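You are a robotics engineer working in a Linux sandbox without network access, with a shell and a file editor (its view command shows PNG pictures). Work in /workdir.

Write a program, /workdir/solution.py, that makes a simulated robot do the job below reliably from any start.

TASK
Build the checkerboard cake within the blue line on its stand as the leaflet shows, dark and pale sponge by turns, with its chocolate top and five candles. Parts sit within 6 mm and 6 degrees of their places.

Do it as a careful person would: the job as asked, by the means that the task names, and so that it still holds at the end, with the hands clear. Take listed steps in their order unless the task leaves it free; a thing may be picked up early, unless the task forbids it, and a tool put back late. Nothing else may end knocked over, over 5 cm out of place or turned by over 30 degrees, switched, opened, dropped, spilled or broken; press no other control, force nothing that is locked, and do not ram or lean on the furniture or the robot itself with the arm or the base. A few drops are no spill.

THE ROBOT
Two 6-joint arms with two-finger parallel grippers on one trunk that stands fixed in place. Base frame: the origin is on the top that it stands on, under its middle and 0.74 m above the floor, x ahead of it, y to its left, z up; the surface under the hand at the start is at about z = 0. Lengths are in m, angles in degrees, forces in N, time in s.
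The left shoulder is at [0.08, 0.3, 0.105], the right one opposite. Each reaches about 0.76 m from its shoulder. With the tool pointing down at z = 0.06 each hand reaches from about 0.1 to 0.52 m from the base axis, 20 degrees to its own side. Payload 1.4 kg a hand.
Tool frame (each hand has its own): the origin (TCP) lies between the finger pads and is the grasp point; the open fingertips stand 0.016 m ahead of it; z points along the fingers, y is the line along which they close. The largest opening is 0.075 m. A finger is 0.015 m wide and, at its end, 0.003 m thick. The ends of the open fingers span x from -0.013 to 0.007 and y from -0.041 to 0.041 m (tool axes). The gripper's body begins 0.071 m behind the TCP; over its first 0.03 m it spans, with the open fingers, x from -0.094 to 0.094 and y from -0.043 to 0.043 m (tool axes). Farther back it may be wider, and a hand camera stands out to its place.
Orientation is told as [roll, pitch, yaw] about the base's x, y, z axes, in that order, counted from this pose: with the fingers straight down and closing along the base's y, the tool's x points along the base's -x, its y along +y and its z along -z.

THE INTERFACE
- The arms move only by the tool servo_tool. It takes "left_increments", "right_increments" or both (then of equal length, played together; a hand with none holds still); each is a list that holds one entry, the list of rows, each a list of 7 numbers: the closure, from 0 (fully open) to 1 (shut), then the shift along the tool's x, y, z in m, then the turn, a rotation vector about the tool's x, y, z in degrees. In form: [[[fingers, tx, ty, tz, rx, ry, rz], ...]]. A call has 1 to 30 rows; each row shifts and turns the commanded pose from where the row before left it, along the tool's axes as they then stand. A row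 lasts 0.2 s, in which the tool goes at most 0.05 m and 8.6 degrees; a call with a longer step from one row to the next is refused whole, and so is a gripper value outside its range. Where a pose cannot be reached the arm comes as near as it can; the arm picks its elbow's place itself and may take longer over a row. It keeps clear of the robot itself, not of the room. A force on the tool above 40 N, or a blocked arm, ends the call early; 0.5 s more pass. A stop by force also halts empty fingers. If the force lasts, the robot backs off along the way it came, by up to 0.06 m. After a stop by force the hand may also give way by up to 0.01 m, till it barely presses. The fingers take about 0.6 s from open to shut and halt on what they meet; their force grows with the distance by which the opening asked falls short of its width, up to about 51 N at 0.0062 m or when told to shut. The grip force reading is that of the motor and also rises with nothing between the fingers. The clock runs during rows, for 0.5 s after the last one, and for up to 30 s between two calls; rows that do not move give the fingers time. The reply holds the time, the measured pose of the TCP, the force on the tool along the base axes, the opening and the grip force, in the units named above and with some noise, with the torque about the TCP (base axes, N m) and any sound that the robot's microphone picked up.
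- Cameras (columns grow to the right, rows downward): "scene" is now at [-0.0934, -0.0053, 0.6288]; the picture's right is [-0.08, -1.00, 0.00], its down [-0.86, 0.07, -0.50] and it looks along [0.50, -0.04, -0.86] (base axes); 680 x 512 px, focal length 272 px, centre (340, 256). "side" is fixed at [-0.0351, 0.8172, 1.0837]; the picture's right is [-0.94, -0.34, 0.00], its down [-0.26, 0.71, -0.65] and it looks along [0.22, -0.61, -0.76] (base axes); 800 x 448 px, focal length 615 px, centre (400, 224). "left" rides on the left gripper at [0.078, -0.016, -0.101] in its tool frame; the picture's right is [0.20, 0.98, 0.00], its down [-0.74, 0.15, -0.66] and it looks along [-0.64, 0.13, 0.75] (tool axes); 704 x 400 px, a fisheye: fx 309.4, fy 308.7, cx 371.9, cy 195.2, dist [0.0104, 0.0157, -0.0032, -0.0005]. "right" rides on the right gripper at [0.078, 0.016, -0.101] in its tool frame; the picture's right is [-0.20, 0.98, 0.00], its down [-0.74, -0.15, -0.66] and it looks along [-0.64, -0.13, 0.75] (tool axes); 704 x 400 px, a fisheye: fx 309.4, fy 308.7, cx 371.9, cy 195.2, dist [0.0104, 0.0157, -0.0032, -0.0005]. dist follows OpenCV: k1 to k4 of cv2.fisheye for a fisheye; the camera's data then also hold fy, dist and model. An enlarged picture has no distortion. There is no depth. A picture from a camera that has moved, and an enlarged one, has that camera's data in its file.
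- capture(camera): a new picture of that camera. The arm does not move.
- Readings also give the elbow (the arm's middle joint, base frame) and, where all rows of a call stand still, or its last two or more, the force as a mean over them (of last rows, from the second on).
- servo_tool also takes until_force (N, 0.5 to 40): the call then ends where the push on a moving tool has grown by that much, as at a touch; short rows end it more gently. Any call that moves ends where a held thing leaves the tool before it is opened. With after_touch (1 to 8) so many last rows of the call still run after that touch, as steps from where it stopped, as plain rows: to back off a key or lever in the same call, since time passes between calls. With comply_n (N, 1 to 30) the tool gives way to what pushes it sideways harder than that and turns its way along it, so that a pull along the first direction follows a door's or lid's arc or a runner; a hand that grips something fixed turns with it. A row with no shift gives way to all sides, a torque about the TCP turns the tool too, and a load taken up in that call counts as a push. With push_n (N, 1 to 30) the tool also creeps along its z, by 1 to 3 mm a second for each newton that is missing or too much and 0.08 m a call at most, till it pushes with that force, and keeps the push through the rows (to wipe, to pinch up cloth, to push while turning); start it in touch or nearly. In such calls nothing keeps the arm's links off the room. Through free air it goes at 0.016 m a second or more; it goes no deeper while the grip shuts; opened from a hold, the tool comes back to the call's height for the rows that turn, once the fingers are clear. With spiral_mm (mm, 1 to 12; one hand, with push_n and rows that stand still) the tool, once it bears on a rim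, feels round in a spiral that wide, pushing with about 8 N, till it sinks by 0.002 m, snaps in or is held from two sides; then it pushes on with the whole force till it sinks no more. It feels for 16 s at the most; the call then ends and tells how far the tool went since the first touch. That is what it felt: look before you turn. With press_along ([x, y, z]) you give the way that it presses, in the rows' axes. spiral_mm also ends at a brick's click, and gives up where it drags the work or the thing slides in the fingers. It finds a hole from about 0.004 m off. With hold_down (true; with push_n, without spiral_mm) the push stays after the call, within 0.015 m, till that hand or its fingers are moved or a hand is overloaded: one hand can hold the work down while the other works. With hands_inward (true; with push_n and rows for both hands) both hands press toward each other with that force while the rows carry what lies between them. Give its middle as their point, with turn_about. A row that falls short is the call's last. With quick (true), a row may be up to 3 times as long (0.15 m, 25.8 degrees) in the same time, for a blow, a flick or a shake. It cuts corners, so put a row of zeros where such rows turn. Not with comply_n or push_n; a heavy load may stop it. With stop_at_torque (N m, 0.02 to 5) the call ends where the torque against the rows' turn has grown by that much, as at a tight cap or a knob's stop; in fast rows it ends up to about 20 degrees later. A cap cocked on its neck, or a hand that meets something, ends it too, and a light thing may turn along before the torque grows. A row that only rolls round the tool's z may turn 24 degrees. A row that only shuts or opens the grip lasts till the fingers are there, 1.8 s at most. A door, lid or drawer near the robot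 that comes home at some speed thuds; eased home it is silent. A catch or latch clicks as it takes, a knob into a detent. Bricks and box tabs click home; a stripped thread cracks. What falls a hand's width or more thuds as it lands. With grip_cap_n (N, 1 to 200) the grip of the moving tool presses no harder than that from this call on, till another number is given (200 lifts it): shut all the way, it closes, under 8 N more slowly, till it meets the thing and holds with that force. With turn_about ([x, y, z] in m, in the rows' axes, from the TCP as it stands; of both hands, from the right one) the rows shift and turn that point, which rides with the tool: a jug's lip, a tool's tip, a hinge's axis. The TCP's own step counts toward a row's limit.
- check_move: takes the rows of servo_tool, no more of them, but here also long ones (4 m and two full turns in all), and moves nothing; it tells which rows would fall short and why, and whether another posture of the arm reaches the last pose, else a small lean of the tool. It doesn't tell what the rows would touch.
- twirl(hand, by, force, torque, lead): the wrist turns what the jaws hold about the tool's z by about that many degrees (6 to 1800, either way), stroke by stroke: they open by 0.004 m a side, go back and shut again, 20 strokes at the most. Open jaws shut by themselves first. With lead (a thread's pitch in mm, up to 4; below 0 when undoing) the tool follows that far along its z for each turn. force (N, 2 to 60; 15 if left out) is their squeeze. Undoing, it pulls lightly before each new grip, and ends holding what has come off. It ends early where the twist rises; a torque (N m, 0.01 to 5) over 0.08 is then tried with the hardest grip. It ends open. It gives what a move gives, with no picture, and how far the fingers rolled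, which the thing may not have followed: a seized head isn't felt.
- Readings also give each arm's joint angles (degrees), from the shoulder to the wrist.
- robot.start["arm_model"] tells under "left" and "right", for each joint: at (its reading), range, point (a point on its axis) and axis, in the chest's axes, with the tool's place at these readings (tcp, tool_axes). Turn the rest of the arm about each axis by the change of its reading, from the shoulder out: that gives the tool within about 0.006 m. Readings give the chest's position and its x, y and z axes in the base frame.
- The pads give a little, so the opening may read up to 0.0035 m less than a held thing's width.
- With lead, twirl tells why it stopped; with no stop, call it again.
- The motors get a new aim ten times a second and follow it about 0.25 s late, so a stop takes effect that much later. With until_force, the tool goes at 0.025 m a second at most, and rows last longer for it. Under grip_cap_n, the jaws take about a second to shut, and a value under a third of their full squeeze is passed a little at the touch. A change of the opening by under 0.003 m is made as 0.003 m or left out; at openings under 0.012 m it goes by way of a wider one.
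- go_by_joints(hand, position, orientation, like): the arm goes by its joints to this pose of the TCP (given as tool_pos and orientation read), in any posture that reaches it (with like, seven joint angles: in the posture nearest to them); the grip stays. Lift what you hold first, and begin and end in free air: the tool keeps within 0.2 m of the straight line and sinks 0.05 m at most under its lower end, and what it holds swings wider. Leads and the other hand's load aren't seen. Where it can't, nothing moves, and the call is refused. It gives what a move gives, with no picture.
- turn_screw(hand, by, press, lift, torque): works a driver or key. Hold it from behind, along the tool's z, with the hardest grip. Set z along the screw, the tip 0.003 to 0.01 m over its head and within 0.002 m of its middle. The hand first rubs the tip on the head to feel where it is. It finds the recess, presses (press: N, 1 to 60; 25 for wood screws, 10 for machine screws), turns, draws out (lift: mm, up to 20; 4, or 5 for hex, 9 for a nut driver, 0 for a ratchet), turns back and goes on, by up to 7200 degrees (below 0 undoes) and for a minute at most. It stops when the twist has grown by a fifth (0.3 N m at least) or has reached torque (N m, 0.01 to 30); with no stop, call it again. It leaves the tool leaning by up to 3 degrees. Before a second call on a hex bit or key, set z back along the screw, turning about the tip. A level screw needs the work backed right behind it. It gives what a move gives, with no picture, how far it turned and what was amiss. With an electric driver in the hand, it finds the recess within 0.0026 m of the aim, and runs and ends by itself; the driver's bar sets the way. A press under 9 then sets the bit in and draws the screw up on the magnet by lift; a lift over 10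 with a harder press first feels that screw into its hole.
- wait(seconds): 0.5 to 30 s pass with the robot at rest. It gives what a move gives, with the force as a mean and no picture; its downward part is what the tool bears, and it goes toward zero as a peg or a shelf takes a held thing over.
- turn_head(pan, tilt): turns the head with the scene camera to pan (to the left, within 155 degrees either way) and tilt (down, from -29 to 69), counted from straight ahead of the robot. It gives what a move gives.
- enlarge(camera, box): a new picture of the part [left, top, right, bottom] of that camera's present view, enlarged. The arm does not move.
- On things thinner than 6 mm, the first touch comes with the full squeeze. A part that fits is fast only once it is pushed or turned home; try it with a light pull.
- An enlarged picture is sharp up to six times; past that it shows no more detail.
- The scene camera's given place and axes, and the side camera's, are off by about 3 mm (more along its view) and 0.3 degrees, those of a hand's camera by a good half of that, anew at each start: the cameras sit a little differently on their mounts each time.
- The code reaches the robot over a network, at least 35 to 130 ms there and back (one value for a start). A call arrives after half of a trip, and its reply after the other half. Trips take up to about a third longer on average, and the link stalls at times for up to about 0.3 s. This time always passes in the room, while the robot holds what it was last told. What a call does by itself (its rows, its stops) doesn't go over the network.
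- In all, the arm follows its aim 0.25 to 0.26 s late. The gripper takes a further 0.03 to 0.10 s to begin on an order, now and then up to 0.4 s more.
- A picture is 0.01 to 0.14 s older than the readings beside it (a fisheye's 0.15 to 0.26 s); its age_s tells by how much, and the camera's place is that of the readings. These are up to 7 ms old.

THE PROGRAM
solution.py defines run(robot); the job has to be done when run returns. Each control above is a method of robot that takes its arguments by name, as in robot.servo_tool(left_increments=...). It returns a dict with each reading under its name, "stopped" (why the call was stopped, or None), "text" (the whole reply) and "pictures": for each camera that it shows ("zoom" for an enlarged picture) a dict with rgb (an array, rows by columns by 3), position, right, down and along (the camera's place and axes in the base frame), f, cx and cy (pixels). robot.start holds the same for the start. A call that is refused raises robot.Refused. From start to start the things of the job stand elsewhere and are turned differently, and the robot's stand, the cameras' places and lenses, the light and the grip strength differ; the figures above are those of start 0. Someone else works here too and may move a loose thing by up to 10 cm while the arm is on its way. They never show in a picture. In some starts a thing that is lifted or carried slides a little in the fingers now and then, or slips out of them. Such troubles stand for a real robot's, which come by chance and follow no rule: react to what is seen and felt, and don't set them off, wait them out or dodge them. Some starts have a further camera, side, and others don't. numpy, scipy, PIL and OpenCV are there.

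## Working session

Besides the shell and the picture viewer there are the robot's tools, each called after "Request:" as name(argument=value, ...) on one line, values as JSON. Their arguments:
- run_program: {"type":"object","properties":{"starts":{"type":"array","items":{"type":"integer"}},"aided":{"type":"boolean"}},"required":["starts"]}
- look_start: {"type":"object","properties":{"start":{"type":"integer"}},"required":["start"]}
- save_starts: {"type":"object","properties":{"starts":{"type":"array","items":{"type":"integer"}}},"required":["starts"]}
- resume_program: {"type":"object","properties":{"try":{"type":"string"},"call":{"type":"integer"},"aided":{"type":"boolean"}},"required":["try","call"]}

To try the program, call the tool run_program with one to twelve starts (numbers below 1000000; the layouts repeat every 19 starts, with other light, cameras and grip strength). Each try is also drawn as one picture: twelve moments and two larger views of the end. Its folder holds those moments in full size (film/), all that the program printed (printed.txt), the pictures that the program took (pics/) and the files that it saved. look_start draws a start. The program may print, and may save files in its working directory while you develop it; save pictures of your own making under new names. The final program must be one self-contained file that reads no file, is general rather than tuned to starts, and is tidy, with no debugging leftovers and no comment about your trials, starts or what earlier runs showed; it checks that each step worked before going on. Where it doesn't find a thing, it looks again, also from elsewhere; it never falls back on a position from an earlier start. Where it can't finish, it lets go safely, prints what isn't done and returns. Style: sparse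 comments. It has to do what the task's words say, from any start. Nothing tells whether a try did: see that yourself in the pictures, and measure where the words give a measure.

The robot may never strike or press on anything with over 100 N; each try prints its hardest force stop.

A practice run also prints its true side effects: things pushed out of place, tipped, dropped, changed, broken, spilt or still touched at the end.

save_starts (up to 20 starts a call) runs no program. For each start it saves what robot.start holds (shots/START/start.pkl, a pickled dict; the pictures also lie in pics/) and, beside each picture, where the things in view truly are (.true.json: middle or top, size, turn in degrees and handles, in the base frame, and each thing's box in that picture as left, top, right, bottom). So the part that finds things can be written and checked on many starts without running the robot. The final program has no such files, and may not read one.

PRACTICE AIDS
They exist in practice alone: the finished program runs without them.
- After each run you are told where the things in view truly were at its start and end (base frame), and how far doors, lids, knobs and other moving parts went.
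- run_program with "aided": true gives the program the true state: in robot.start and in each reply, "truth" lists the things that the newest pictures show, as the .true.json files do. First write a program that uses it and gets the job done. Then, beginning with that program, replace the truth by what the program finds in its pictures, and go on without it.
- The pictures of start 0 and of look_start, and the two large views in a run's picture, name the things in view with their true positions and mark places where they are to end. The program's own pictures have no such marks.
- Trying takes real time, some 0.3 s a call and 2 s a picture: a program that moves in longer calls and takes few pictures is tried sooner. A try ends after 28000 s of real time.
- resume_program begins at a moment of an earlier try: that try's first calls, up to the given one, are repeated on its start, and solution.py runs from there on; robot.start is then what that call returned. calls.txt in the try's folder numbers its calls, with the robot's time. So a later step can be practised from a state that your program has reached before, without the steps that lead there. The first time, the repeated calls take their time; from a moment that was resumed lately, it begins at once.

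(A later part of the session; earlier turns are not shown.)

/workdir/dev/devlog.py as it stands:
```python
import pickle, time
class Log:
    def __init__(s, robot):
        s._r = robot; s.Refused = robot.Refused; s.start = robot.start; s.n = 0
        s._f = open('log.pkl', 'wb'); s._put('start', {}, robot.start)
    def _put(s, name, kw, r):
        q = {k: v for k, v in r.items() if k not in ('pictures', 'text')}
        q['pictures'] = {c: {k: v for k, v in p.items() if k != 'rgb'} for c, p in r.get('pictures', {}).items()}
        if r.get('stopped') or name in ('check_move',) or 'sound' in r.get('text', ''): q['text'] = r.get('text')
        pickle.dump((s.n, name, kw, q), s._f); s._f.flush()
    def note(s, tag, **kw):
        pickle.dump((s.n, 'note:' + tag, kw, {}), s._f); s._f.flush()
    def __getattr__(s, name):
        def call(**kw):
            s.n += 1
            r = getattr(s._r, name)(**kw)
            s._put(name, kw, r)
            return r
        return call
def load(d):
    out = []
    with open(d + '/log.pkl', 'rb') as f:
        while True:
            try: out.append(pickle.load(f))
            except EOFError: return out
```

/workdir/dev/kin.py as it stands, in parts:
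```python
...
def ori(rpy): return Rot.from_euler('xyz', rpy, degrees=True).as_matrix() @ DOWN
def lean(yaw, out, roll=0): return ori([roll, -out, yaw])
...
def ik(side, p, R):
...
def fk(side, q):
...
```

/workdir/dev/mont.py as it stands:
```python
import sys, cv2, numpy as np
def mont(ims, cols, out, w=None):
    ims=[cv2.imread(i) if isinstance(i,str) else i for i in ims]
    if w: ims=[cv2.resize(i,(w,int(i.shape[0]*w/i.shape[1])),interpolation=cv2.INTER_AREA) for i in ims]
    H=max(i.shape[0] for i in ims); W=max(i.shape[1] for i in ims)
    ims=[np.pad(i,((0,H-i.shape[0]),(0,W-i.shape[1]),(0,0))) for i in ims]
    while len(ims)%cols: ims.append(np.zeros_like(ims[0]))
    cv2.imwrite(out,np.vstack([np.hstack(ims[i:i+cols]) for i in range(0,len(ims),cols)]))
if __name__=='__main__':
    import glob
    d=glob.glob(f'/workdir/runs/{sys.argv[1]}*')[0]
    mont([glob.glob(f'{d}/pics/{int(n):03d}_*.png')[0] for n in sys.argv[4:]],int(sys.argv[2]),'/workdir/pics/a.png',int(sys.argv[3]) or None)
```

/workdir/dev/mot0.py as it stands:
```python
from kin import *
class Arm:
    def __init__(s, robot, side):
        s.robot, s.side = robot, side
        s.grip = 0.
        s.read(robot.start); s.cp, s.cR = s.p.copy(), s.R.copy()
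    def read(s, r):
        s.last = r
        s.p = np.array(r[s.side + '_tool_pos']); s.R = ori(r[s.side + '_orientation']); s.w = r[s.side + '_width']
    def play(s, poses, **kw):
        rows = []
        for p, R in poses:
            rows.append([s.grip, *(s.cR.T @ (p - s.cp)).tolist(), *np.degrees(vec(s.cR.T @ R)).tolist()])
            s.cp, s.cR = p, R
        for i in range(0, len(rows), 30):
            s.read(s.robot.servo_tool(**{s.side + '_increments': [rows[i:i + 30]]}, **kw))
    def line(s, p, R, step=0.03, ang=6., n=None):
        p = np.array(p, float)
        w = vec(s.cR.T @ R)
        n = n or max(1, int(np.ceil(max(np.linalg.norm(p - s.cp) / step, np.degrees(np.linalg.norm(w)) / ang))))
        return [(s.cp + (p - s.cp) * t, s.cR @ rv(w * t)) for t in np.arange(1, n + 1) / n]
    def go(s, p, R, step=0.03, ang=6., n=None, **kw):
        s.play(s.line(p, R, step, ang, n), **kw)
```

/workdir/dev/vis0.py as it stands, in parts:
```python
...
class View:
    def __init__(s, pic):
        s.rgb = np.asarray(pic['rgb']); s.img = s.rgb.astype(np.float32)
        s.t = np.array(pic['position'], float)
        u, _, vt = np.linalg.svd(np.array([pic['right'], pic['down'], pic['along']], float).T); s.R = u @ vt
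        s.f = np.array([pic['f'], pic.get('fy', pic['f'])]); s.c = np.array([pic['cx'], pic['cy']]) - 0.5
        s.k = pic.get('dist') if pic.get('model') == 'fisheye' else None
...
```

View /workdir/pics/a.png

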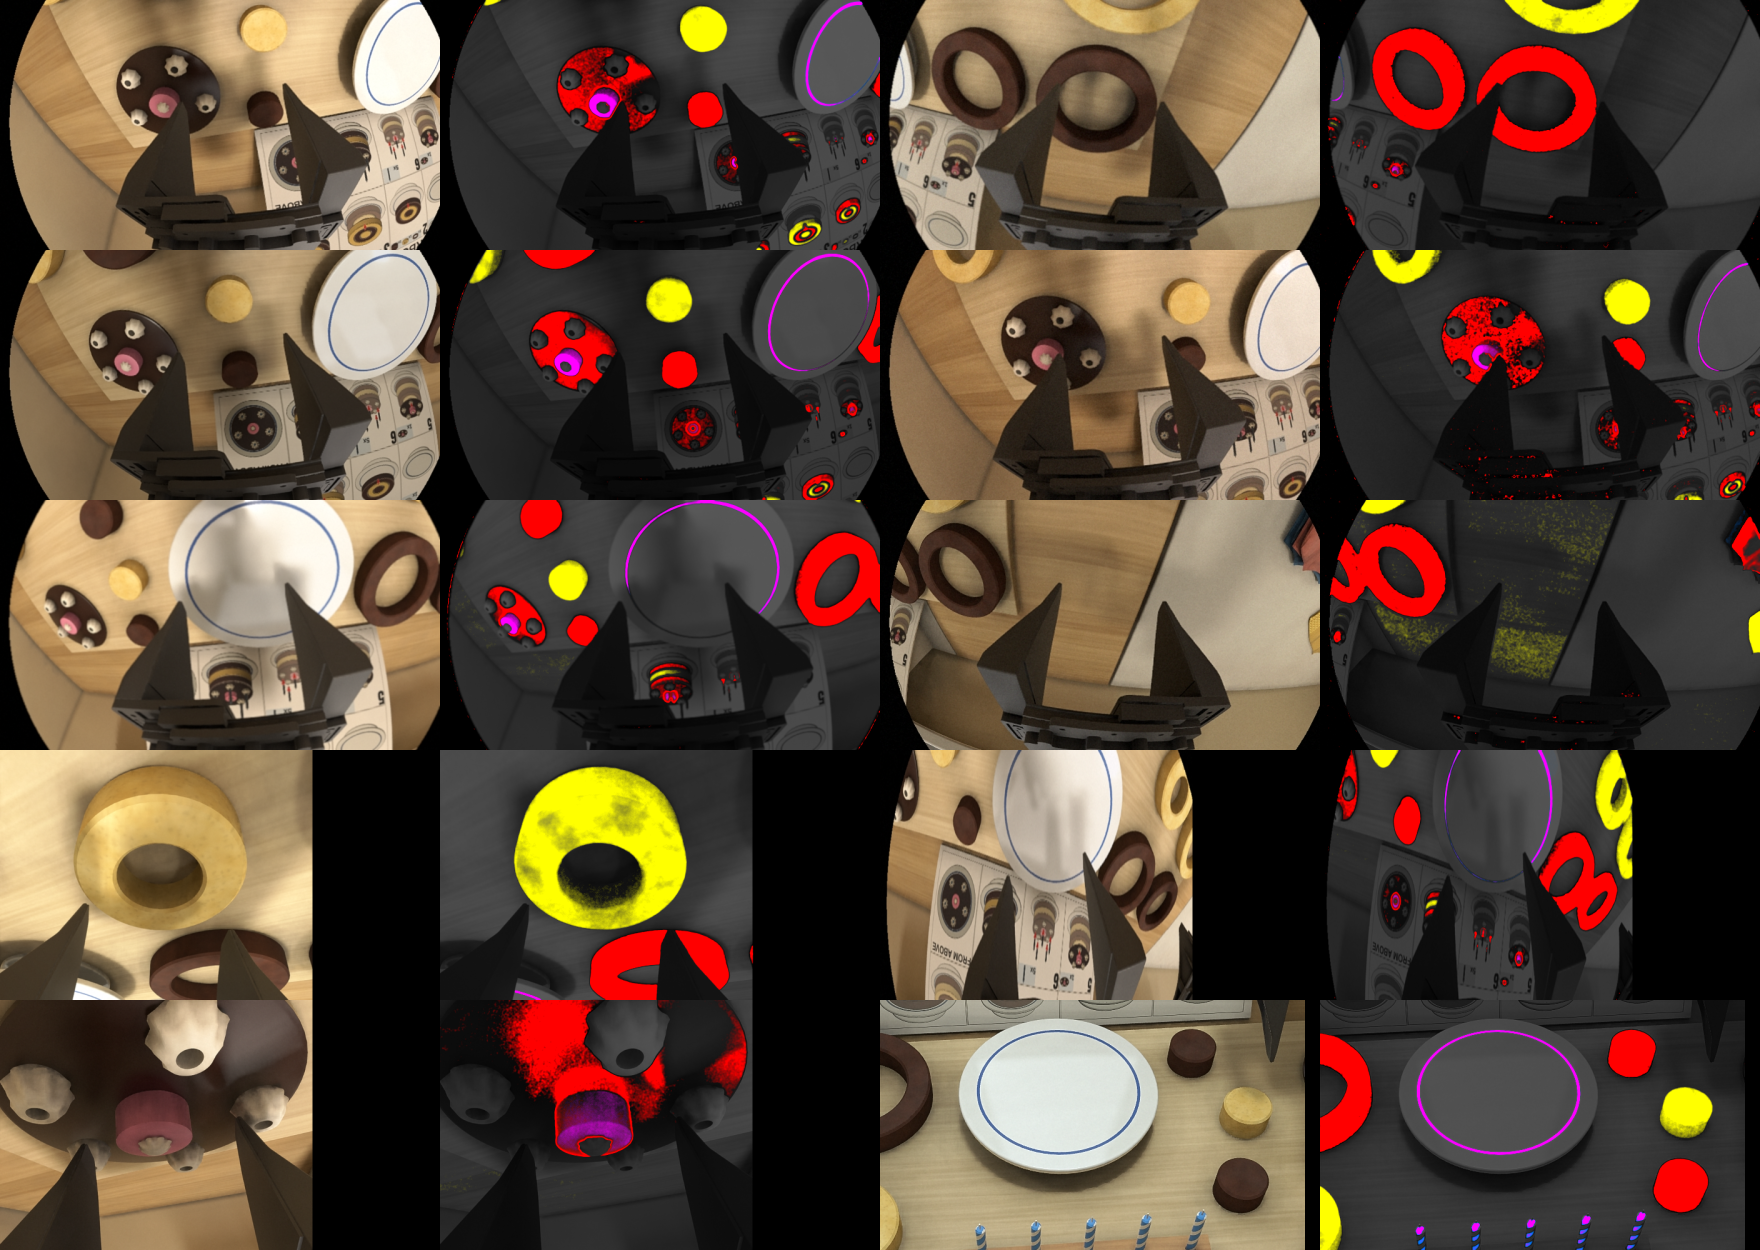

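```bash
cd /workdir/dev; cat > ../solution.py <<'EOF'
import sys; sys.path.insert(0, '/workdir/dev')
from mot0 import *
import devlog
def run(robot):
    robot = devlog.Log(robot)
    a = Arm(robot, 'right')
    a.go(a.p + [0, 0, 0.03], lean(0, 20))
    P = np.array([0.40, -0.12, 0.18]); R = lean(28, 32)
    a.go(P, R)
    q0 = ik('right', P, R)
    def dith(): a.play([fk('right', q0 + k * np.array([1, 1, -1.3, 1.5, 1.5, 1.5])) for k in [0.8, -.7, 0.6, -0.5, 0.4, -0.35, 0.3, -0.25, 0.2, -0.15, 0.1, 0]])
    for j, st in enumerate([.05, .08, .1, .08, .08, .1]):
        e = np.eye(6)[j]
        dith()
        robot.note('ramp', j=j, st=st)
        for k in list(range(1, 15)) + list(range(13, -8, -1)):
            a.play([fk('right', q0 + e * st * k)])
    for j, st in ((2, .2), (3, .15), (4, .1)):
        e = np.eye(6)[j]
        dith()
        robot.note('pulse', j=j, st=st)
        for sg in (1, -1):
            for k in range(1, 11):
                a.play([fk('right', q0 + e * st * k * sg), fk('right', q0)])
EOF
cat > an3.py <<'EOF'
import sys,glob
from kin import *
import devlog
for d in sys.argv[1:]:
    L=devlog.load(d); prev=None; cur=None; out=[]
    for n,name,kw,r in L[1:]:
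        if name.startswith('note'): cur=[name,kw,prev,[]]; out.append(cur); continue
        p=np.array(r['right_tool_pos']); prev=(p,ik('right',p,ori(r['right_orientation'])))
        if cur and len(kw['right_increments'][0])<5: cur[3].append(prev)
    for name,kw,(p0,q0),S in out:
        j=kw['j']; J=(fk('right',q0+np.eye(6)[j]*.01)[0]-fk('right',q0)[0])*100
        print(name[5:],j+1,kw['st'],'mm/deg %.1f'%(np.linalg.norm(J)*1e3),' '.join('%d'%round((p-p0)@J/(J@J)*100) for p,q in S),'| off-axis mm %.1f'%max(np.linalg.norm(p-p0-J*((p-p0)@J)/(J@J))*1e3 for p,q in S))
EOF
```

```text
(no output)
```

Request:
run_program(starts=[0,3])

```text
start 0: the program ran to its end; ended at 249 s after 281 calls; force stops 0; side effects: none; picture: runs/006_start0/film.png
truly, at the start (base frame, m): cake stand middle [0.417, -0.07, 0.034], turned -90.0 degrees; chocolate sponge round middle [0.312, -0.23, 0.027], turned -90.0 degrees; small vanilla sponge ring middle [0.241, -0.476, 0.027], turned 3.0 degrees; large chocolate sponge ring middle [0.454, 0.29, 0.027], turned -90.0 degrees; vanilla sponge round middle [0.397, -0.253, 0.027], turned 139.0 degrees; small chocolate sponge ring middle [0.22, -0.331, 0.027], turned 63.0 degrees; large vanilla sponge ring middle [0.29, 0.29, 0.027], turned -90.0 degrees; chocolate sponge round middle [0.479, -0.214, 0.027], turned 159.0 degrees; small vanilla sponge ring middle [0.292, 0.13, 0.027], turned -90.0 degrees; large chocolate sponge ring middle [0.452, 0.125, 0.027], turned -90.0 degrees; chocolate cake top middle [0.442, -0.4, 0.026], turned -90.0 degrees; birthday candle middle [0.244, 0.01, 0.054], turned -90.0 degrees; birthday candle middle [0.244, -0.035, 0.054], turned -90.0 degrees; birthday candle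 middle [0.244, -0.08, 0.054], turned -90.0 degrees; birthday candle middle [0.244, -0.125, 0.054], turned -90.0 degrees; birthday candle middle [0.244, -0.17, 0.054], turned -90.0 degrees
truly, at the end (base frame, m): cake stand middle [0.417, -0.07, 0.034], turned -90.0 degrees; chocolate sponge round middle [0.312, -0.23, 0.027], turned -90.0 degrees; small vanilla sponge ring middle [0.241, -0.476, 0.027], turned 3.0 degrees; large chocolate sponge ring middle [0.454, 0.29, 0.027], turned -90.0 degrees; vanilla sponge round middle [0.397, -0.253, 0.027], turned 139.0 degrees; small chocolate sponge ring middle [0.22, -0.331, 0.027], turned 63.0 degrees; large vanilla sponge ring middle [0.29, 0.29, 0.027], turned -90.0 degrees; chocolate sponge round middle [0.479, -0.214, 0.027], turned 159.0 degrees; small vanilla sponge ring middle [0.292, 0.13, 0.027], turned -90.0 degrees; large chocolate sponge ring middle [0.452, 0.125, 0.027], turned -90.0 degrees; chocolate cake top middle [0.442, -0.4, 0.026], turned -90.0 degrees; birthday candle middle [0.244, 0.01, 0.054], turned -90.0 degrees; birthday candle middle [0.244, -0.035, 0.054], turned -90.0 degrees; birthday candle middle [0.244, -0.08, 0.054], turned -90.0 degrees; birthday candle middle [0.244, -0.125, 0.054], turned -90.0 degrees; birthday candle middle [0.244, -0.17, 0.054], turned -90.0 degrees

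start 3: the program ran to its end; ended at 245 s after 281 calls; force stops 0; side effects: none; picture: runs/006_start3/film.png
truly, at the start (base frame, m): cake stand middle [0.416, -0.058, 0.034], turned -90.0 degrees; chocolate sponge round middle [0.311, -0.218, 0.027], turned -90.0 degrees; small vanilla sponge ring middle [0.223, -0.454, 0.027], turned -40.0 degrees; large chocolate sponge ring middle [0.453, 0.302, 0.027], turned -90.0 degrees; vanilla sponge round middle [0.373, -0.254, 0.027], turned 6.0 degrees; small chocolate sponge ring middle [0.276, -0.323, 0.027], turned -90.0 degrees; large vanilla sponge ring middle [0.289, 0.302, 0.027], turned -90.0 degrees; chocolate sponge round middle [0.484, -0.262, 0.027], turned -132.0 degrees; small vanilla sponge ring middle [0.291, 0.142, 0.027], turned -90.0 degrees; large chocolate sponge ring middle [0.451, 0.137, 0.027], turned -90.0 degrees; chocolate cake top middle [0.441, -0.388, 0.026], turned -90.0 degrees; birthday candle middle [0.243, 0.022, 0.054], turned -90.0 degrees; birthday candle middle [0.243, -0.023, 0.054], turned -90.0 degrees; birthday candle middle [0.243, -0.068, 0.054], turned -90.0 degrees; birthday candle middle [0.243, -0.113, 0.054], turned -90.0 degrees; birthday candle middle [0.243, -0.158, 0.054], turned -90.0 degrees
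truly, at the end (base frame, m): cake stand middle [0.416, -0.058, 0.034], turned -90.0 degrees; chocolate sponge round middle [0.311, -0.218, 0.027], turned -90.0 degrees; small vanilla sponge ring middle [0.223, -0.454, 0.027], turned -40.0 degrees; large chocolate sponge ring middle [0.453, 0.302, 0.027], turned -90.0 degrees; vanilla sponge round middle [0.373, -0.254, 0.027], turned 6.0 degrees; small chocolate sponge ring middle [0.276, -0.323, 0.027], turned -90.0 degrees; large vanilla sponge ring middle [0.289, 0.302, 0.027], turned -90.0 degrees; chocolate sponge round middle [0.484, -0.262, 0.027], turned -132.0 degrees; small vanilla sponge ring middle [0.291, 0.142, 0.027], turned -90.0 degrees; large chocolate sponge ring middle [0.451, 0.137, 0.027], turned -90.0 degrees; chocolate cake top middle [0.441, -0.388, 0.026], turned -90.0 degrees; birthday candle middle [0.243, 0.022, 0.054], turned -90.0 degrees; birthday candle middle [0.243, -0.023, 0.054], turned -90.0 degrees; birthday candle middle [0.243, -0.068, 0.054], turned -90.0 degrees; birthday candle middle [0.243, -0.113, 0.054], turned -90.0 degrees; birthday candle middle [0.243, -0.158, 0.054], turned -90.0 degrees
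```

```bash
cd /workdir/dev; python3 an3.py ../runs/006* ../runs/007*
```

```text
ramp 1 0.05 mm/deg 6.7 9 5 5 25 17 24 23 23 23 27 27 27 34 34 34 34 34 28 29 26 26 26 18 22 9 9 3 10 9 9 -5 -5 -5 -13 -15 | off-axis mm 1.4
ramp 2 0.08 mm/deg 6.5 3 8 8 10 15 25 25 25 27 47 81 78 79 91 93 92 90 62 65 65 65 70 67 61 61 37 37 38 28 20 19 -17 -17 -17 -16 | off-axis mm 1.0
ramp 3 0.1 mm/deg 6.8 22 24 58 65 65 64 86 88 89 108 108 146 146 148 148 145 113 112 95 94 83 81 58 58 58 51 51 16 4 3 -19 -18 -16 -41 -43 | off-axis mm 2.2
ramp 4 0.08 mm/deg 4.3 0 0 12 13 21 51 56 67 78 77 81 82 82 82 80 77 78 78 78 77 55 55 55 29 31 31 33 37 20 19 -27 -21 -25 -25 -21 | off-axis mm 1.4
ramp 5 0.08 mm/deg 2.9 -23 3 0 0 -3 -3 39 -4 25 25 25 25 93 73 73 76 36 49 49 49 49 65 45 17 17 15 16 8 8 -20 -20 -20 -20 -66 -61 | off-axis mm 1.4
ramp 6 0.1 mm/deg 0.8 58 58 58 58 71 65 83 110 122 111 111 198 116 105 105 105 27 68 115 109 -24 11 69 63 63 75 75 75 -88 -41 -41 -71 -71 -82 -146 | off-axis mm 0.8
pulse 3 0.2 mm/deg 6.8 -9 -9 13 -12 3 -23 -5 -4 25 54 7 15 8 3 -21 -62 -24 -48 -62 -39 | off-axis mm 1.7
pulse 4 0.15 mm/deg 4.3 -3 9 12 14 26 11 -28 22 -3 23 -22 -21 -19 -38 -41 -33 -41 -11 -33 -14 | off-axis mm 1.7
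pulse 5 0.1 mm/deg 2.9 -6 8 12 2 -9 14 12 67 46 3 23 6 59 2 5 12 5 3 -40 11 | off-axis mm 1.0
ramp 1 0.05 mm/deg 6.7 -1 -1 -1 12 11 2 15 15 23 23 23 27 28 30 31 31 13 24 24 20 22 22 10 10 10 5 5 3 3 3 -6 -11 -17 -17 -17 | off-axis mm 1.0
ramp 2 0.08 mm/deg 6.5 -1 0 5 7 29 31 54 54 57 65 65 85 120 127 125 125 115 115 111 106 104 86 71 73 66 65 41 41 41 34 29 -1 -2 -12 -12 | off-axis mm 1.3
ramp 3 0.1 mm/deg 6.8 1 1 24 29 33 58 57 56 74 77 122 118 119 120 120 120 104 104 78 80 63 62 67 52 20 19 1 -7 -8 -36 -35 -43 -45 -45 -66 | off-axis mm 1.4
ramp 4 0.08 mm/deg 4.3 0 0 0 0 14 15 15 32 31 31 66 72 70 71 72 72 71 71 71 68 36 38 36 36 36 -7 -6 -4 -4 -41 -39 -39 -46 -41 -43 | off-axis mm 0.9
ramp 5 0.08 mm/deg 2.9 18 18 18 18 69 54 54 54 54 54 54 128 100 100 100 100 100 85 70 70 75 70 49 49 49 49 32 36 36 20 20 20 -17 -17 -17 | off-axis mm 1.4
ramp 6 0.1 mm/deg 0.8 0 0 29 76 47 47 47 140 152 210 169 169 257 216 216 216 216 222 14 130 130 130 -55 62 62 62 62 -3 4 -3 -143 -102 -102 -125 -125 | off-axis mm 1.1
pulse 3 0.2 mm/deg 6.8 0 24 7 2 16 29 -5 14 7 31 33 -20 -14 -23 -25 -30 -30 -45 -14 -20 | off-axis mm 1.6
pulse 4 0.15 mm/deg 4.3 1 1 19 25 28 37 7 35 49 13 14 6 -3 0 18 1 -9 22 5 -23 | off-axis mm 1.1
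pulse 5 0.1 mm/deg 2.9 1 9 -11 -12 15 26 31 57 40 40 37 37 28 9 14 20 14 -18 -23 29 | off-axis mm 1.3Traceback (most recent call last):
  File "/workdir/dev/an3.py", line 5, in <module>
    L=devlog.load(d); prev=None; cur=None; out=[]
  File "/workdir/dev/devlog.py", line 22, in load
    with open(d + '/log.pkl', 'rb') as f:
         ~~~~^^^^^^^^^^^^^^^^^^^^^^
FileNotFoundError: [Errno 2] No such file or directory: '../runs/007*/log.pkl'
```

```bash
mkdir -p /workdir/src && cd /workdir/src && cat > a_geom.py <<'EOF'
"""Builds the checkerboard cake: three sponge layers, the chocolate top and five candles.

The head camera maps the table. Every grasp and every placement is then measured in the hand camera by fitting
the parts' known shapes to their edges, because the arms' readings are too coarse for the fits between the parts.
"""
import cv2
import numpy as np
from scipy.ndimage import gaussian_filter1d, maximum_filter
from scipy.optimize import least_squares
from scipy.spatial.transform import Rotation

UP = np.array([0., 0., 1.])
DOWN = np.diag([-1., 1., -1.])
BOARD_Z, PLATE_Z = 0.014, 0.054
LAYER, BEVEL = 0.026, 0.002
SPONGE = {'large': (0.0487, 0.072), 'small': (0.0245, 0.0474), 'round': (0., 0.0234)}
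LINE_R, PLATE_R = 0.0767, 0.096
DISC_R, DISC_H, KNOB_R, KNOB_H = 0.073, 0.004, 0.0194, 0.0202
HOLE_R, HOLE_H = 0.0044, 0.0182
HOLES = np.array([[0.055 * np.cos(a), 0.055 * np.sin(a), HOLE_H] for a in np.arange(5) * 0.4 * np.pi])
CANDLE_R, CANDLE_L = 0.0039, 0.064

# Upright tubes (x, y, inner radius, outer radius, foot, top) that make up each thing.
TUBES = {kind: [(0, 0, r, R, BEVEL, LAYER - BEVEL), (0, 0, r and r + BEVEL, R - BEVEL, 0, LAYER)]
         for kind, (r, R) in SPONGE.items()}
TUBES['stand'] = [(0, 0, 0, PLATE_R, BOARD_Z - PLATE_Z, 0)]
TUBES['top'] = [(0, 0, 0, DISC_R, 0, DISC_H), (0, 0, 0, KNOB_R, 0, KNOB_H), (0, 0, 0, 0.008, 0, KNOB_H + 0.004)]
TUBES['top'] += [(x, y, 0, r, 0, h) for x, y, _ in HOLES for r, h in ((0.013, 0.011), (0.008, HOLE_H))]
TUBES['candle'] = [(0, 0, 0, CANDLE_R, 0, CANDLE_L + 0.003)]
TUBES['post'] = [(0, 0, 0, 0.045, 0, 0.15)]


class Trouble(Exception):
    """A step did not work."""


def norm(v):
    return np.linalg.norm(v, axis=-1)


def unit(v):
    return v / np.maximum(norm(v), 1e-12)[..., None]


def ramp(x, lo, hi):
    return np.clip((x - lo) / (hi - lo), 0, 1)


def wrap(degrees, period=360):
    return (degrees + period / 2) % period - period / 2


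def turn(v):
    return Rotation.from_rotvec(v).as_matrix()


def turn_vector(R):
    return Rotation.from_matrix(R).as_rotvec()


def angle(a, b):
    return np.degrees(np.arctan2(norm(np.cross(a, b)), np.dot(a, b)))


def align(a, b):
    """The smallest rotation that takes direction a to direction b."""
    return turn(unit(np.cross(a, b)) * np.radians(angle(a, b)))


def heading(v):
    return np.degrees(np.arctan2(v[1], v[0]))


def attitude(yaw, lean=0., roll=0.):
    """Tool axes, with the fingers leaning away from the hand's camera."""
    return Rotation.from_euler('xyz', [roll, -lean, yaw], degrees=True).as_matrix() @ DOWN


class Pose:
    def __init__(self, p, R=np.eye(3)):
        self.p, self.R = np.array(p, float), np.array(R, float)

    def __mul__(self, other):
        return Pose(self.at(other.p), self.R @ other.R)

    @property
    def axis(self):
        return self.R[:, 2]

    def at(self, points):
        return self.p + np.asarray(points) @ self.R.T

    def local(self, points):
        return (np.asarray(points) - self.p) @ self.R

    def inverse(self):
        return Pose(-self.p @ self.R, self.R.T)

    def shifted(self, step):
        return Pose(self.p + step, self.R)

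    def towards(self, other, share):
        return Pose(self.p + share * (other.p - self.p), self.R @ turn(share * turn_vector(self.R.T @ other.R)))


class Thing:
    """A part, with the pose of the middle of its foot (for the stand: of its plate)."""

    def __init__(self, kind, tone, pose):
        self.kind, self.tone, self.pose = kind, tone, pose

    def __str__(self):
        return f'{self.tone} {self.kind}' if self.tone else self.kind

    def put(self, pose):
        return Thing(self.kind, self.tone, pose)

    @property
    def radius(self):
        return TUBES[self.kind][0][3]

    def gap(self, points):
        """Distance of each point from the thing."""
        P = self.pose.local(points)
        x, y, r, R, z0, z1 = np.array(TUBES[self.kind]).T
        rho = np.hypot(P[..., :1] - x, P[..., 1:2] - y)
        side = np.maximum(rho - R, np.where(r > 0, r - rho, -1))
        along = np.maximum(P[..., 2:] - z1, z0 - P[..., 2:])
        return (np.hypot(np.maximum(side, 0), np.maximum(along, 0)) + np.minimum(np.maximum(side, along), 0)).min(-1)

    def hides(self, points, eye, slack=0.0004):
        P = self.pose.local(points)
        d = self.pose.local(eye) - P
        dz = np.where(abs(d[:, 2]) < 1e-9, 1e-9, d[:, 2])
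        hidden = np.zeros(len(P), bool)
        for x, y, r, R, z0, z1 in TUBES[self.kind]:
            a, b = (z0 + slack - P[:, 2]) / dz, (z1 - slack - P[:, 2]) / dz
            t0, t1 = np.clip(np.minimum(a, b), 0, 1), np.clip(np.maximum(a, b), 0, 1)
            o, e = P[:, :2] - [x, y], d[:, :2]
            nearest = np.clip(-(o * e).sum(1) / ((e * e).sum(1) + 1e-12), t0, t1)
            rho = [norm(o + e * t[:, None]) for t in (nearest, t0, t1)]
            hidden |= (t1 > t0) & (rho[0] < R - slack) & (np.maximum(rho[1], rho[2]) > r + slack * (r > 0))
        return hidden

    def hull(self):
        a = np.linspace(0, 2 * np.pi, 8 if self.kind == 'candle' else 32, endpoint=False)
        _, _, _, R, z0, z1 = TUBES[self.kind][0]
        return self.pose.at(np.vstack([np.c_[R * np.cos(a), R * np.sin(a), z + 0 * a] for z in (z0, z1)]))


EOF
cat > b_vision.py <<'EOF'
# ---------------------------------------------------------------- vision

class View:
    """One picture with its camera's pose and colour cues."""

    def __init__(self, picture, gain=np.ones(3), pose=None):
        self.rgb, self.gain = np.asarray(picture['rgb']), gain
        self.pose = pose or camera_pose(picture)
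        self.eye = self.pose.p
        self.f = np.array([picture['f'], picture.get('fy', picture['f'])])
        self.centre = np.array([picture['cx'], picture['cy']]) - 0.5
        self.dist = picture['dist'] if picture.get('model') == 'fisheye' else None
        self.image = cv2.GaussianBlur(self.rgb.astype(np.float32), (0, 0), 0.7)
        self.free = np.zeros(self.rgb.shape[:2], np.uint8)
        self.free[3:-3, 3:-3] = 1
        if self.dist is not None:
            rows, cols = np.indices(self.free.shape)
            self.free[np.hypot(cols - self.centre[0], rows - self.centre[1]) > 1.11 * self.f[0]] = 0
        self.cues = None

    def project(self, points):
        q = self.pose.local(points)
        if self.dist is None:
            return q[..., :2] / np.maximum(q[..., 2:], 1e-3) * self.f + self.centre
        r = np.maximum(norm(q[..., :2]), 1e-9)
        a = np.arctan2(r, q[..., 2])
        return q[..., :2] * (a * np.polyval([*self.dist[::-1], 1], a * a) / r)[..., None] * self.f + self.centre

    def rays(self, uv):
        m = (np.asarray(uv, float) - self.centre) / self.f
        r = np.maximum(norm(m), 1e-9)
        a = np.arctan(r) if self.dist is None else r
        for _ in range(0 if self.dist is None else 8):
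            a = r / np.polyval([*self.dist[::-1], 1], a * a)
        return np.concatenate([m * (np.sin(a) / r)[..., None], np.cos(a)[..., None]], -1) @ self.pose.R.T

    def cover(self, blocks, margin=0.002):
        """Marks what lies behind these convex blocks as unseen."""
        for block in blocks:
            if self.pose.local(block)[:, 2].min() > 0.01:
                hull = cv2.convexHull(np.int32(np.clip(self.project(block), -9000, 9000)))
                cv2.fillConvexPoly(self.free, hull, 0)
                width = 2 * margin * self.f[0] / norm(block.mean(0) - self.eye)
                cv2.polylines(self.free, [hull], True, 0, int(np.clip(width, 1, 60)))

    def seen(self, uv):
        return sample(self.free, uv, cv2.INTER_NEAREST) > 0

    def cue(self, name):
        if self.cues is None:
            image = cv2.GaussianBlur(self.image, (0, 0), 0.7) * np.float32(self.gain)
            L, A, B = cv2.split(cv2.cvtColor(np.clip(image / 255, 0, 1), cv2.COLOR_RGB2Lab))
            r, g, b = cv2.split(np.log(image + 6))
            self.cues = {'dark': ramp(r - g - 0.55 * (g - b), 0.09, 0.18) * ramp(L, 50, 42) * ramp(g - b, -0.02, 0.08),
                         'pale': ramp((B - 0.9 * A) / (L + 45), 0.245, 0.31),
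                         'pink': ramp(A - 1.2 * B, 6, 12) * ramp(A, 12, 17),
                         'blue': ramp(b - r, -0.05, 0.2),
                         'line': np.float32(2.5) * (b - r),
                         'shade': np.float32(-1.2) * g}
        return self.cues[name]


def camera_pose(picture):
    u, _, vt = np.linalg.svd(np.array([picture['right'], picture['down'], picture['along']], float).T)
    return Pose(picture['position'], u @ vt)


def sample(image, uv, how=cv2.INTER_LINEAR):
    flat = np.float32(uv).reshape(-1, 2)
    padded = np.zeros((len(flat) // 512 + 1, 512, 2), np.float32)
    padded.reshape(-1, 2)[:len(flat)] = flat
    values = cv2.remap(image, padded, None, how, borderMode=cv2.BORDER_REPLICATE)
    return values.reshape(-1, *image.shape[2:])[:len(flat)].reshape(np.shape(uv)[:-1] + image.shape[2:])


def ground_points(x, y, z):
    X, Y = np.meshgrid(x, y, indexing='ij')
    return np.stack([X, Y, np.full(X.shape, z)], -1)


def white_balance(view, y):
    """Gains that bring the wood around this part of the table to a standard colour."""
    uv = view.project(ground_points(np.arange(0.22, 0.52, 0.004), np.arange(y - 0.3, y + 0.3, 0.004), BOARD_Z))
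    c = sample(view.image, uv)[view.seen(uv)] + 1
    red, yellow = np.log(c[:, 0] / c[:, 1]), np.log(c[:, 1] / c[:, 2])
    wood = c[(c[:, 1] > 120) & (c[:, 0] < 245) & (yellow > 0.18) & (yellow < 0.47) & (red > 0) & (red < 0.4)]
    if len(wood) < 100:
        return view.gain
    gain = np.array([190, 160, 118]) / np.median(wood, 0)
    return gain / gain[1]


def spokes(count):
    a = np.linspace(0, 2 * np.pi, count, endpoint=False)
    return np.c_[np.cos(a), np.sin(a), 0 * a]


def contour(profile, eye, count):
    """Points, tangents and outward directions where a turned (r, z) profile is seen against what lies behind."""
    u = spokes(count)
    profile = np.array(profile, float)
    faces = unit((np.roll(profile, -1, 0) - profile)[:, ::-1] * [1, -1])
    found = []
    for (r, z), before, after in zip(profile, np.roll(faces, 1, 0), faces):
        P = r * u + z * UP
        m, n = before[0] * u + before[1] * UP, after[0] * u + after[1] * UP
        edge = (((eye - P) * m).sum(1) * ((eye - P) * n).sum(1) < 0) & (r > 0)
        found.append(np.stack([P, np.cross(UP, u), m + n], 1)[edge])
    return np.concatenate(found)


def circle(centre, r, count):
    u = spokes(count)
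    return np.stack([centre + r * u, np.cross(UP, u), u], 1)


def flanks(r, heights, eye):
    d = max(norm(eye[:2]), 1.01 * r)
    a = np.arctan2(eye[1], eye[0]) + np.array([1, -1]) * np.arccos(r / d)
    return np.array([[r * u + z * UP, UP, u] for u in np.c_[np.cos(a), np.sin(a), [0, 0]] for z in heights])


def outline(thing, eye):
    """The thing's edges in its own axes, as (colour cue, edges)."""
    if thing.kind == 'stand':
        return [('line', circle(0 * UP, LINE_R, 150))]
    if thing.kind == 'top':
        knob = contour([(0, DISC_H), (KNOB_R, DISC_H), (KNOB_R, KNOB_H), (0, KNOB_H)], eye, 48)
        disc = contour([(0, 0), (DISC_R, 0), (DISC_R, DISC_H), (0, DISC_H)], eye, 90)
        return [('shade', np.concatenate([disc] + [circle(h, HOLE_R, 20) for h in HOLES])),
                ('pink', np.concatenate([knob, flanks(KNOB_R, np.linspace(0.007, 0.018, 6), eye)]))]
    if thing.kind == 'candle':
        ends = contour([(0, 0), (CANDLE_R, 0), (CANDLE_R, CANDLE_L), (0, CANDLE_L)], eye, 32)
        return [('blue', np.concatenate([ends, flanks(CANDLE_R, np.linspace(0.002, CANDLE_L - 0.002, 70), eye)]))]
    r, R = SPONGE[thing.kind]
    b, h = BEVEL, LAYER
    inner = [(r + b, h), (r, h - b), (r, b), (r + b, 0)] if r else [(0, h), (0, 0)]
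    edges = contour([(R - b, 0), (R, b), (R, h - b), (R - b, h)] + inner, eye, 96)
    return [(thing.tone, np.concatenate([edges, flanks(R, np.linspace(0.005, h - 0.005, 5), eye)]))]


def find_edges(view, cue, uv, out, reach, scale):
    """Offset along `out` of the best edge near each point, and how clear it is."""
    width = np.clip(0.0026 * np.median(scale), 2.5, 12) if cue == 'line' else 2.5
    k = int(round(2 * width))
    t = np.arange(-np.ceil(reach.max() + width + 2), np.ceil(reach.max() + width + 2) + 0.1, 0.5)
    path = uv[:, None] + out[:, None] * t[:, None]
    member = gaussian_filter1d(sample(view.cue(cue), path), 1.5, axis=1)
    inside, outside = np.roll(member, k, 1), np.roll(member, -k, 1)
    if cue == 'line':
        member = gaussian_filter1d(member, 0.3 * k, axis=1)
        clear = np.clip(member - np.maximum(inside, outside), 0, 1)
        peak = member - (inside + outside) / 2
        score = clear
    else:
        clear = np.clip(inside - outside, 0, 1)
        peak = norm(gaussian_filter1d(sample(view.image, path), 1.4, axis=1, order=1))
        score = np.sqrt(peak) * (0.02 + clear)
    score = score * (abs(t) <= reach[:, None]) * np.exp(-0.5 * (t / reach[:, None]) ** 2) * view.seen(path)
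    n, i = np.arange(len(uv)), np.clip(score.argmax(1), 1, len(t) - 2)
    for _ in range(3):
        i = np.clip(i + (peak[n, i + 1] > peak[n, i]) * 1 - (peak[n, i - 1] > peak[n, i]), 1, len(t) - 2)
    a, b, c = peak[n, i - 1], peak[n, i], peak[n, i + 1]
    return t[i] + 0.25 * np.clip((a - c) / np.minimum(a - 2 * b + c, -1e-9), -2, 2), ramp(clear[n, i], 0.08, 0.4)


def match(view, things, others, reach):
    """Visible edge points of the things, each with the picture's edge that belongs to it."""
    rows = []
    for thing in things:
        for cue, edges in outline(thing, thing.pose.local(view.eye)):
            P, along, away = thing.pose.at(edges[:, 0]), edges[:, 1] @ thing.pose.R.T, edges[:, 2] @ thing.pose.R.T
            uv = view.project(P)
            shown = view.seen(uv) & (view.pose.local(P)[:, 2] > 0.02)
            for other in (*things, *others):
                shown &= ~other.hides(P, view.eye)
            if not shown.any():
                continue
            P, along, away, uv = P[shown], along[shown], away[shown], uv[shown]
            out = unit(view.project(P + 1e-4 * along) - uv)[:, ::-1] * [1, -1]
            out *= np.sign(((view.project(P + 1e-4 * away) - uv) * out).sum(1, keepdims=True))
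            scale = view.f[0] / norm(P - view.eye)
            offset, clear = find_edges(view, cue, uv, out, np.maximum(reach * scale, 1.5), scale)
            rows.append(np.c_[P, uv + out * offset[:, None], out, clear, scale])
    return np.concatenate(rows) if rows else np.zeros((0, 9))


class Fit:
    """Moves things as one body till their edges lie on those of the pictures.

    `shift` (m) and `tilt` (degrees) say how far the first thing may be from where it was thought to be.
    """

    def __init__(self, views, things, others=(), shift=0.01, tilt=5., reaches=(0.008, 0.005, 0.003, 0.0015, 0.001)):
        start = things[0].pose
        spin = 10. if things[0].kind == 'top' else 0.01
        sigma = np.r_[shift * np.ones(3), np.radians([tilt, tilt, spin])]
        x = np.zeros(6)
        self.things, self.quality, self.count, self.spread = things, 0., 0, np.full(6, 1.)
        for reach in reaches:
            found = [match(view, self.things, others, reach) for view in views]
            data = np.concatenate(found)
            if len(data) < 12:
                return
            local = [self.things[0].pose.local(rows[:, :3]) for rows in found]

            def misses(x):
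                pose = start * Pose(x[:3], turn(x[3:]))
                uv = np.concatenate([view.project(pose.at(P)) for view, P in zip(views, local)])
                return ((uv - data[:, 3:5]) * data[:, 5:7]).sum(1)

            noise = np.maximum(0.5, 0.25 * reach * data[:, 8])
            for _ in range(5):
                e = misses(x)
                J = np.array([misses(x + 1e-6 * step) - e for step in np.eye(6)]).T / 1e-6
                w = data[:, 7] / (1 + (e / noise) ** 2) / (2 * noise) ** 2
                information = J.T @ (J * w[:, None]) + np.diag(sigma ** -2.)
                x = x - np.linalg.solve(information, J.T @ (w * e) + x / sigma ** 2)
            self.motion = start * Pose(x[:3], turn(x[3:])) * start.inverse()
            self.things = [thing.put(self.motion * thing.pose) for thing in things]
        good = data[:, 7] * (abs(misses(x)) < np.maximum(1., 0.0005 * data[:, 8]))
        self.quality, self.count = good.mean(), good.sum()
        self.spread = np.sqrt(np.diag(np.linalg.inv(information)))

    @property
    def pose(self):
        return self.things[0].pose


def candidates(view, kind, tone, centre, span, foot, most=4):
    """Places on a level where the picture shows something like this thing, the best first."""
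    cue, R, low, high = {'stand': ('blue', LINE_R, 0, 0), 'top': ('pink', KNOB_R, DISC_H, KNOB_H)}.get(kind) or (
        tone, SPONGE[kind][1], 0, LAYER)
    z, cell, step, band = foot + (low + high) / 2, 0.0015, 0.003, 0.005
    corner = centre[:2] - span - R - 0.05
    size = 2 * (span + R + 0.05)
    uv = view.project(ground_points(*(c + np.arange(0, size, cell) for c in corner), z))
    seen = np.float32(view.seen(uv))
    member = sample(view.cue(cue), uv) * seen
    C = ground_points(*(c + np.arange(-span, span, step) for c in centre[:2]), z)[..., :2]
    shear = (C - view.eye[:2]) / max(view.eye[2] - z, 0.02) * (high - low) / 2
    if kind == 'stand':
        member = cv2.GaussianBlur(cv2.dilate(member, np.ones((4, 4))), (0, 0), 1)
    total, shown = 0, 0
    for u in spokes(24)[:, :2]:
        rim = C + R * u + shear * np.sign(shear @ u)[..., None] - corner
        inner, outer = (((rim + k * band * u) / cell)[..., ::-1] for k in ((0, 2.5) if kind == 'stand' else (-1, 1)))
        both = sample(seen, inner) * sample(seen, outer)
        total, shown = total + both * (sample(member, inner) - sample(member, outer)), shown + both
    score = gaussian_filter1d(gaussian_filter1d(total / np.maximum(shown, 12), 1, axis=0), 1, axis=1)
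    peaks = np.argwhere((score == maximum_filter(score, 9)) & (score > 0.25))
    return sorted(((score[i, j], np.r_[C[i, j], foot]) for i, j in peaks), key=lambda c: -c[0])[:most]


def top_turn(view, pose):
    """The pose turned so that its rosettes lie on the bright spots."""
    options = [pose * Pose(0 * UP, turn(UP * np.radians(a))) for a in range(-36, 36, 3)]
    dots = np.concatenate([h + 0.008 * spokes(8) - 0.005 * UP for h in HOLES])
    uvs = [view.project(option.at(dots)) for option in options]
    return options[int(np.argmax([(sample(view.image[..., 1], uv) * view.seen(uv)).sum() for uv in uvs]))]


def detect(view, kind, tone, centre, span, feet, others=(), most=4):
    """All things of this kind within `span` of `centre` that stand on one of these levels, the clearest first."""
    found = []
    for _, p in sorted((c for z in feet for c in candidates(view, kind, tone, centre, span, z, most)),
                       key=lambda c: -c[0])[:most + len(feet) - 1]:
        pose = top_turn(view, Pose(p)) if kind == 'top' else Pose(p)
        fit = Fit([view], [Thing(kind, tone, pose)], others, 0.015, 10. if kind in SPONGE else 4.,
                  (0.012, 0.008, 0.005, 0.003, 0.002, 0.0015, 0.001))
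        if fit.quality > 0.5 and fit.count > 30:
            found.append(fit)
    found.sort(key=lambda fit: -fit.quality)
    return [a for i, a in enumerate(found) if all(norm(a.pose.p - b.pose.p) > 0.03 for b in found[:i])]


EOF
cat > ../dev/lib.py <<'EOF'
import glob, json, pickle, sys
exec(''.join(open(f).read() for f in sorted(glob.glob('/workdir/src/[a-y]_*.py'))))
np.set_printoptions(precision=2,suppress=True,linewidth=200)
from mont import mont
def loadpic(f):
    if isinstance(f, tuple): f = glob.glob(f'/workdir/runs/{f[0]:03d}*/pics/{f[1]:03d}_*.png')[0]
    d = json.load(open(f[:-4] + '.json')); d['rgb'] = cv2.imread(f)[..., ::-1].copy(); return d
def draw(view, things, others=(), im=None, k=1):
    if im is None:
        im = view.rgb[..., ::-1].copy(); im[view.free == 0] = im[view.free == 0] // 2 + np.uint8([40, 0, 0])
        im = cv2.resize(im, None, fx=k, fy=k, interpolation=cv2.INTER_CUBIC)
    d = match(view, things, others, 0.001)
    uv = view.project(d[:, :3]); e = ((uv - d[:, 3:5]) * d[:, 5:7]).sum(1)
    for u, c, r in zip(uv, d[:, 7], e):
        cv2.circle(im, tuple(np.int32(np.round(((u + .5) * k - .5) * 16))), 14, (0, 255, 0) if c > .5 and abs(r) < 1 else (0, 0, 255), -1, cv2.LINE_AA, 4)
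    return im
NAMES={'birthday candle':('candle',None),'cake stand':('stand',None),'chocolate cake top':('top',None),'chocolate sponge round':('round','dark'),'vanilla sponge round':('round','pale'),'large chocolate sponge ring':('large','dark'),'large vanilla sponge ring':('large','pale'),'small chocolate sponge ring':('small','dark'),'small vanilla sponge ring':('small','pale')}
def truth(s):
    th={}
    for f in glob.glob(f'/workdir/shots/{s}/pics/*.true.json'):
        for t in json.load(open(f))['things']: th[(t['name'],tuple(t['centre']))]=t
    return list(th.values())
EOF
cd ../dev; cat > t1.py <<'EOF'
from lib import *
import time
ims=[]
for s,c in ((0,'right'),(3,'right'),(4,'left'),(9,'right'),(13,'right'),(15,'right'),(17,'left'),(6,'right')):
    v=View(pickle.load(open(f'../shots/{s}/start.pkl','rb'))['pictures'][c]); v.gain=white_balance(v,v.eye[1]*.7)
    T=truth(s); im=v.rgb[...,::-1].copy(); t0=time.time()
    for kind,tone in set(NAMES.values()):
        if kind=='candle': continue
        z=PLATE_Z if kind=='stand' else BOARD_Z
        for f in detect(v,kind,tone,v.eye+[.03,0,0],.25,[z-.015,z,z+.015]):
            e=min((f.pose.p-t['centre'] for t in T if NAMES[t['name']]==(kind,tone)),key=norm)
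            print(s,c,kind,tone,'q %.2f n %d'%(f.quality,f.count),f.pose.p[2].round(3),e[:2]*1e3,np.degrees(f.pose.axis[:2]),f.spread[:3]*1e3,np.degrees(f.spread[3:5])); draw(v,f.things,im=im)
    print(time.time()-t0); ims.append(im)
mont(ims[:6],2,'../pics/a.png')
EOF
python3 t1.py
```

```text
0 right top None q 0.70 n 170 0.016 [-0.42 -1.47] [-2.99 -0.61] [0.28 0.29 0.41] [0.23 0.28]
0 right round pale q 0.87 n 92 0.009 [6.12 1.31] [0.   4.99] [0.4  0.36 0.7 ] [1.81 2.58]
0 right stand None q 0.78 n 73 0.055 [11.95  1.45] [-3.63 -0.12] [0.8  0.86 1.14] [0.34 0.44]
2.0355310440063477
3 right top None q 0.71 n 173 0.012 [-6.93 -6.68] [4.72 1.72] [0.26 0.28 0.43] [0.22 0.26]
3 right round dark q 0.91 n 96 0.003 [-4.81 -6.8 ] [1.93 1.97] [0.89 0.3  0.89] [1.19 2.14]
3 right round pale q 0.88 n 93 0.006 [-5.49 -4.89] [7.52 7.2 ] [0.36 0.37 0.73] [1.79 2.28]
3 right stand None q 0.63 n 65 0.04 [ 1.1  -2.85] [3.89 2.1 ] [0.82 1.04 1.35] [0.3  0.44]
1.8459951877593994
4 left large dark q 0.91 n 177 0.012 [ 1.63 -3.05] [-2.77 -0.2 ] [0.24 0.28 0.33] [0.2  0.21]
4 left large dark q 0.87 n 172 0.014 [ 5.62 -2.6 ] [-2.54 -0.14] [0.21 0.1  0.32] [0.28 0.23]
4 left large pale q 0.80 n 39 0.005 [5.14 2.52] [-5.82 -0.82] [0.3  0.64 1.88] [3.05 1.83]
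4 left round dark q 0.57 n 60 0.011 [ 25.27 511.87] [ 28.17 -18.1 ] [2.99 0.63 2.92] [0.79 1.08]
1.7622361183166504
9 right top None q 0.78 n 188 0.013 [-10.85  -3.89] [ 3.09 -0.55] [0.34 0.59 0.62] [0.26 0.24]
9 right small dark q 1.00 n 34 0.011 [-9.65 -3.3 ] [2.06 4.63] [0.35 5.16 7.58] [4.51 1.47]
9 right round dark q 0.92 n 97 0.01 [-7.34 -3.67] [3.08 0.4 ] [0.9  0.3  0.86] [1.13 1.92]
9 right round pale q 0.74 n 77 0.012 [-4.07  0.68] [-4.15 -2.  ] [0.51 0.35 0.86] [1.13 1.74]
9 right stand None q 0.85 n 128 0.053 [ 0.64 -0.68] [ 2.85 -0.09] [0.16 0.24 0.28] [0.17 0.17]
1.747666358947754
13 right top None q 0.68 n 164 0.012 [-0.7  -2.98] [-0.61 -1.54] [0.28 0.24 0.4 ] [0.22 0.27]
13 right large pale q 0.61 n 35 -0.011 [ -35.77 -741.8 ] [ -8.57 -10.19] [0.77 3.4  3.92] [1.08 1.54]
13 right round dark q 0.51 n 53 0.014 [ 8.73 -3.18] [-2.21 -1.12] [3.14 2.04 3.46] [2.66 4.19]
13 right small pale q 0.70 n 52 -0.009 [-6.92 -8.46] [-1.71  3.59] [0.4  2.   2.22] [1.11 1.2 ]
13 right round pale q 0.82 n 86 0.011 [8.22 0.59] [-2.   -0.93] [0.39 0.42 0.88] [2.62 2.73]
13 right round pale q 0.61 n 36 0.047 [-100.33 -200.2 ] [ 0.99 18.21] [0.45 2.33 3.31] [5.9  1.92]
13 right stand None q 0.80 n 70 0.056 [15.7  -0.97] [-1.36 -1.04] [1.32 1.49 1.8 ] [0.36 0.57]
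1.9362597465515137
15 right large dark q 0.87 n 163 0.02 [2.55 3.59] [ 0.96 -2.28] [0.28 0.42 0.39] [0.2  0.21]
15 right round dark q 1.00 n 79 0.01 [-7.28  5.01] [ 0.88 -1.6 ] [0.31 1.06 1.04] [1.94 1.31]
15 right round dark q 0.83 n 88 0.002 [-4.6  -2.75] [-0.05 -0.65] [1.27 1.48 1.48] [1.52 1.72]
15 right round pale q 0.91 n 96 0.008 [-7.19  2.63] [2.08 2.6 ] [0.48 0.96 0.94] [2.06 1.49]
15 right stand None q 0.80 n 119 0.054 [-2.21  1.81] [ 1.36 -2.02] [0.1  0.14 0.22] [0.25 0.27]
1.8351061344146729
17 left large dark q 0.89 n 172 0.008 [-9.67  0.05] [5.38 0.09] [0.25 0.36 0.38] [0.19 0.19]
1.7029449939727783
6 right small dark q 1.00 n 130 0.001 [ -3.35 -13.85] [0.35 3.27] [0.21 0.11 0.5 ] [0.72 0.8 ]
6 right small pale q 0.78 n 146 0.026 [-10.85 -16.75] [-0.12  3.59] [0.36 0.55 0.51] [0.36 0.37]
6 right round pale q 0.97 n 103 0.017 [ -4.18 -24.51] [-1.07  1.89] [2.34 0.36 1.37] [1.41 1.55]
2.057464361190796
```

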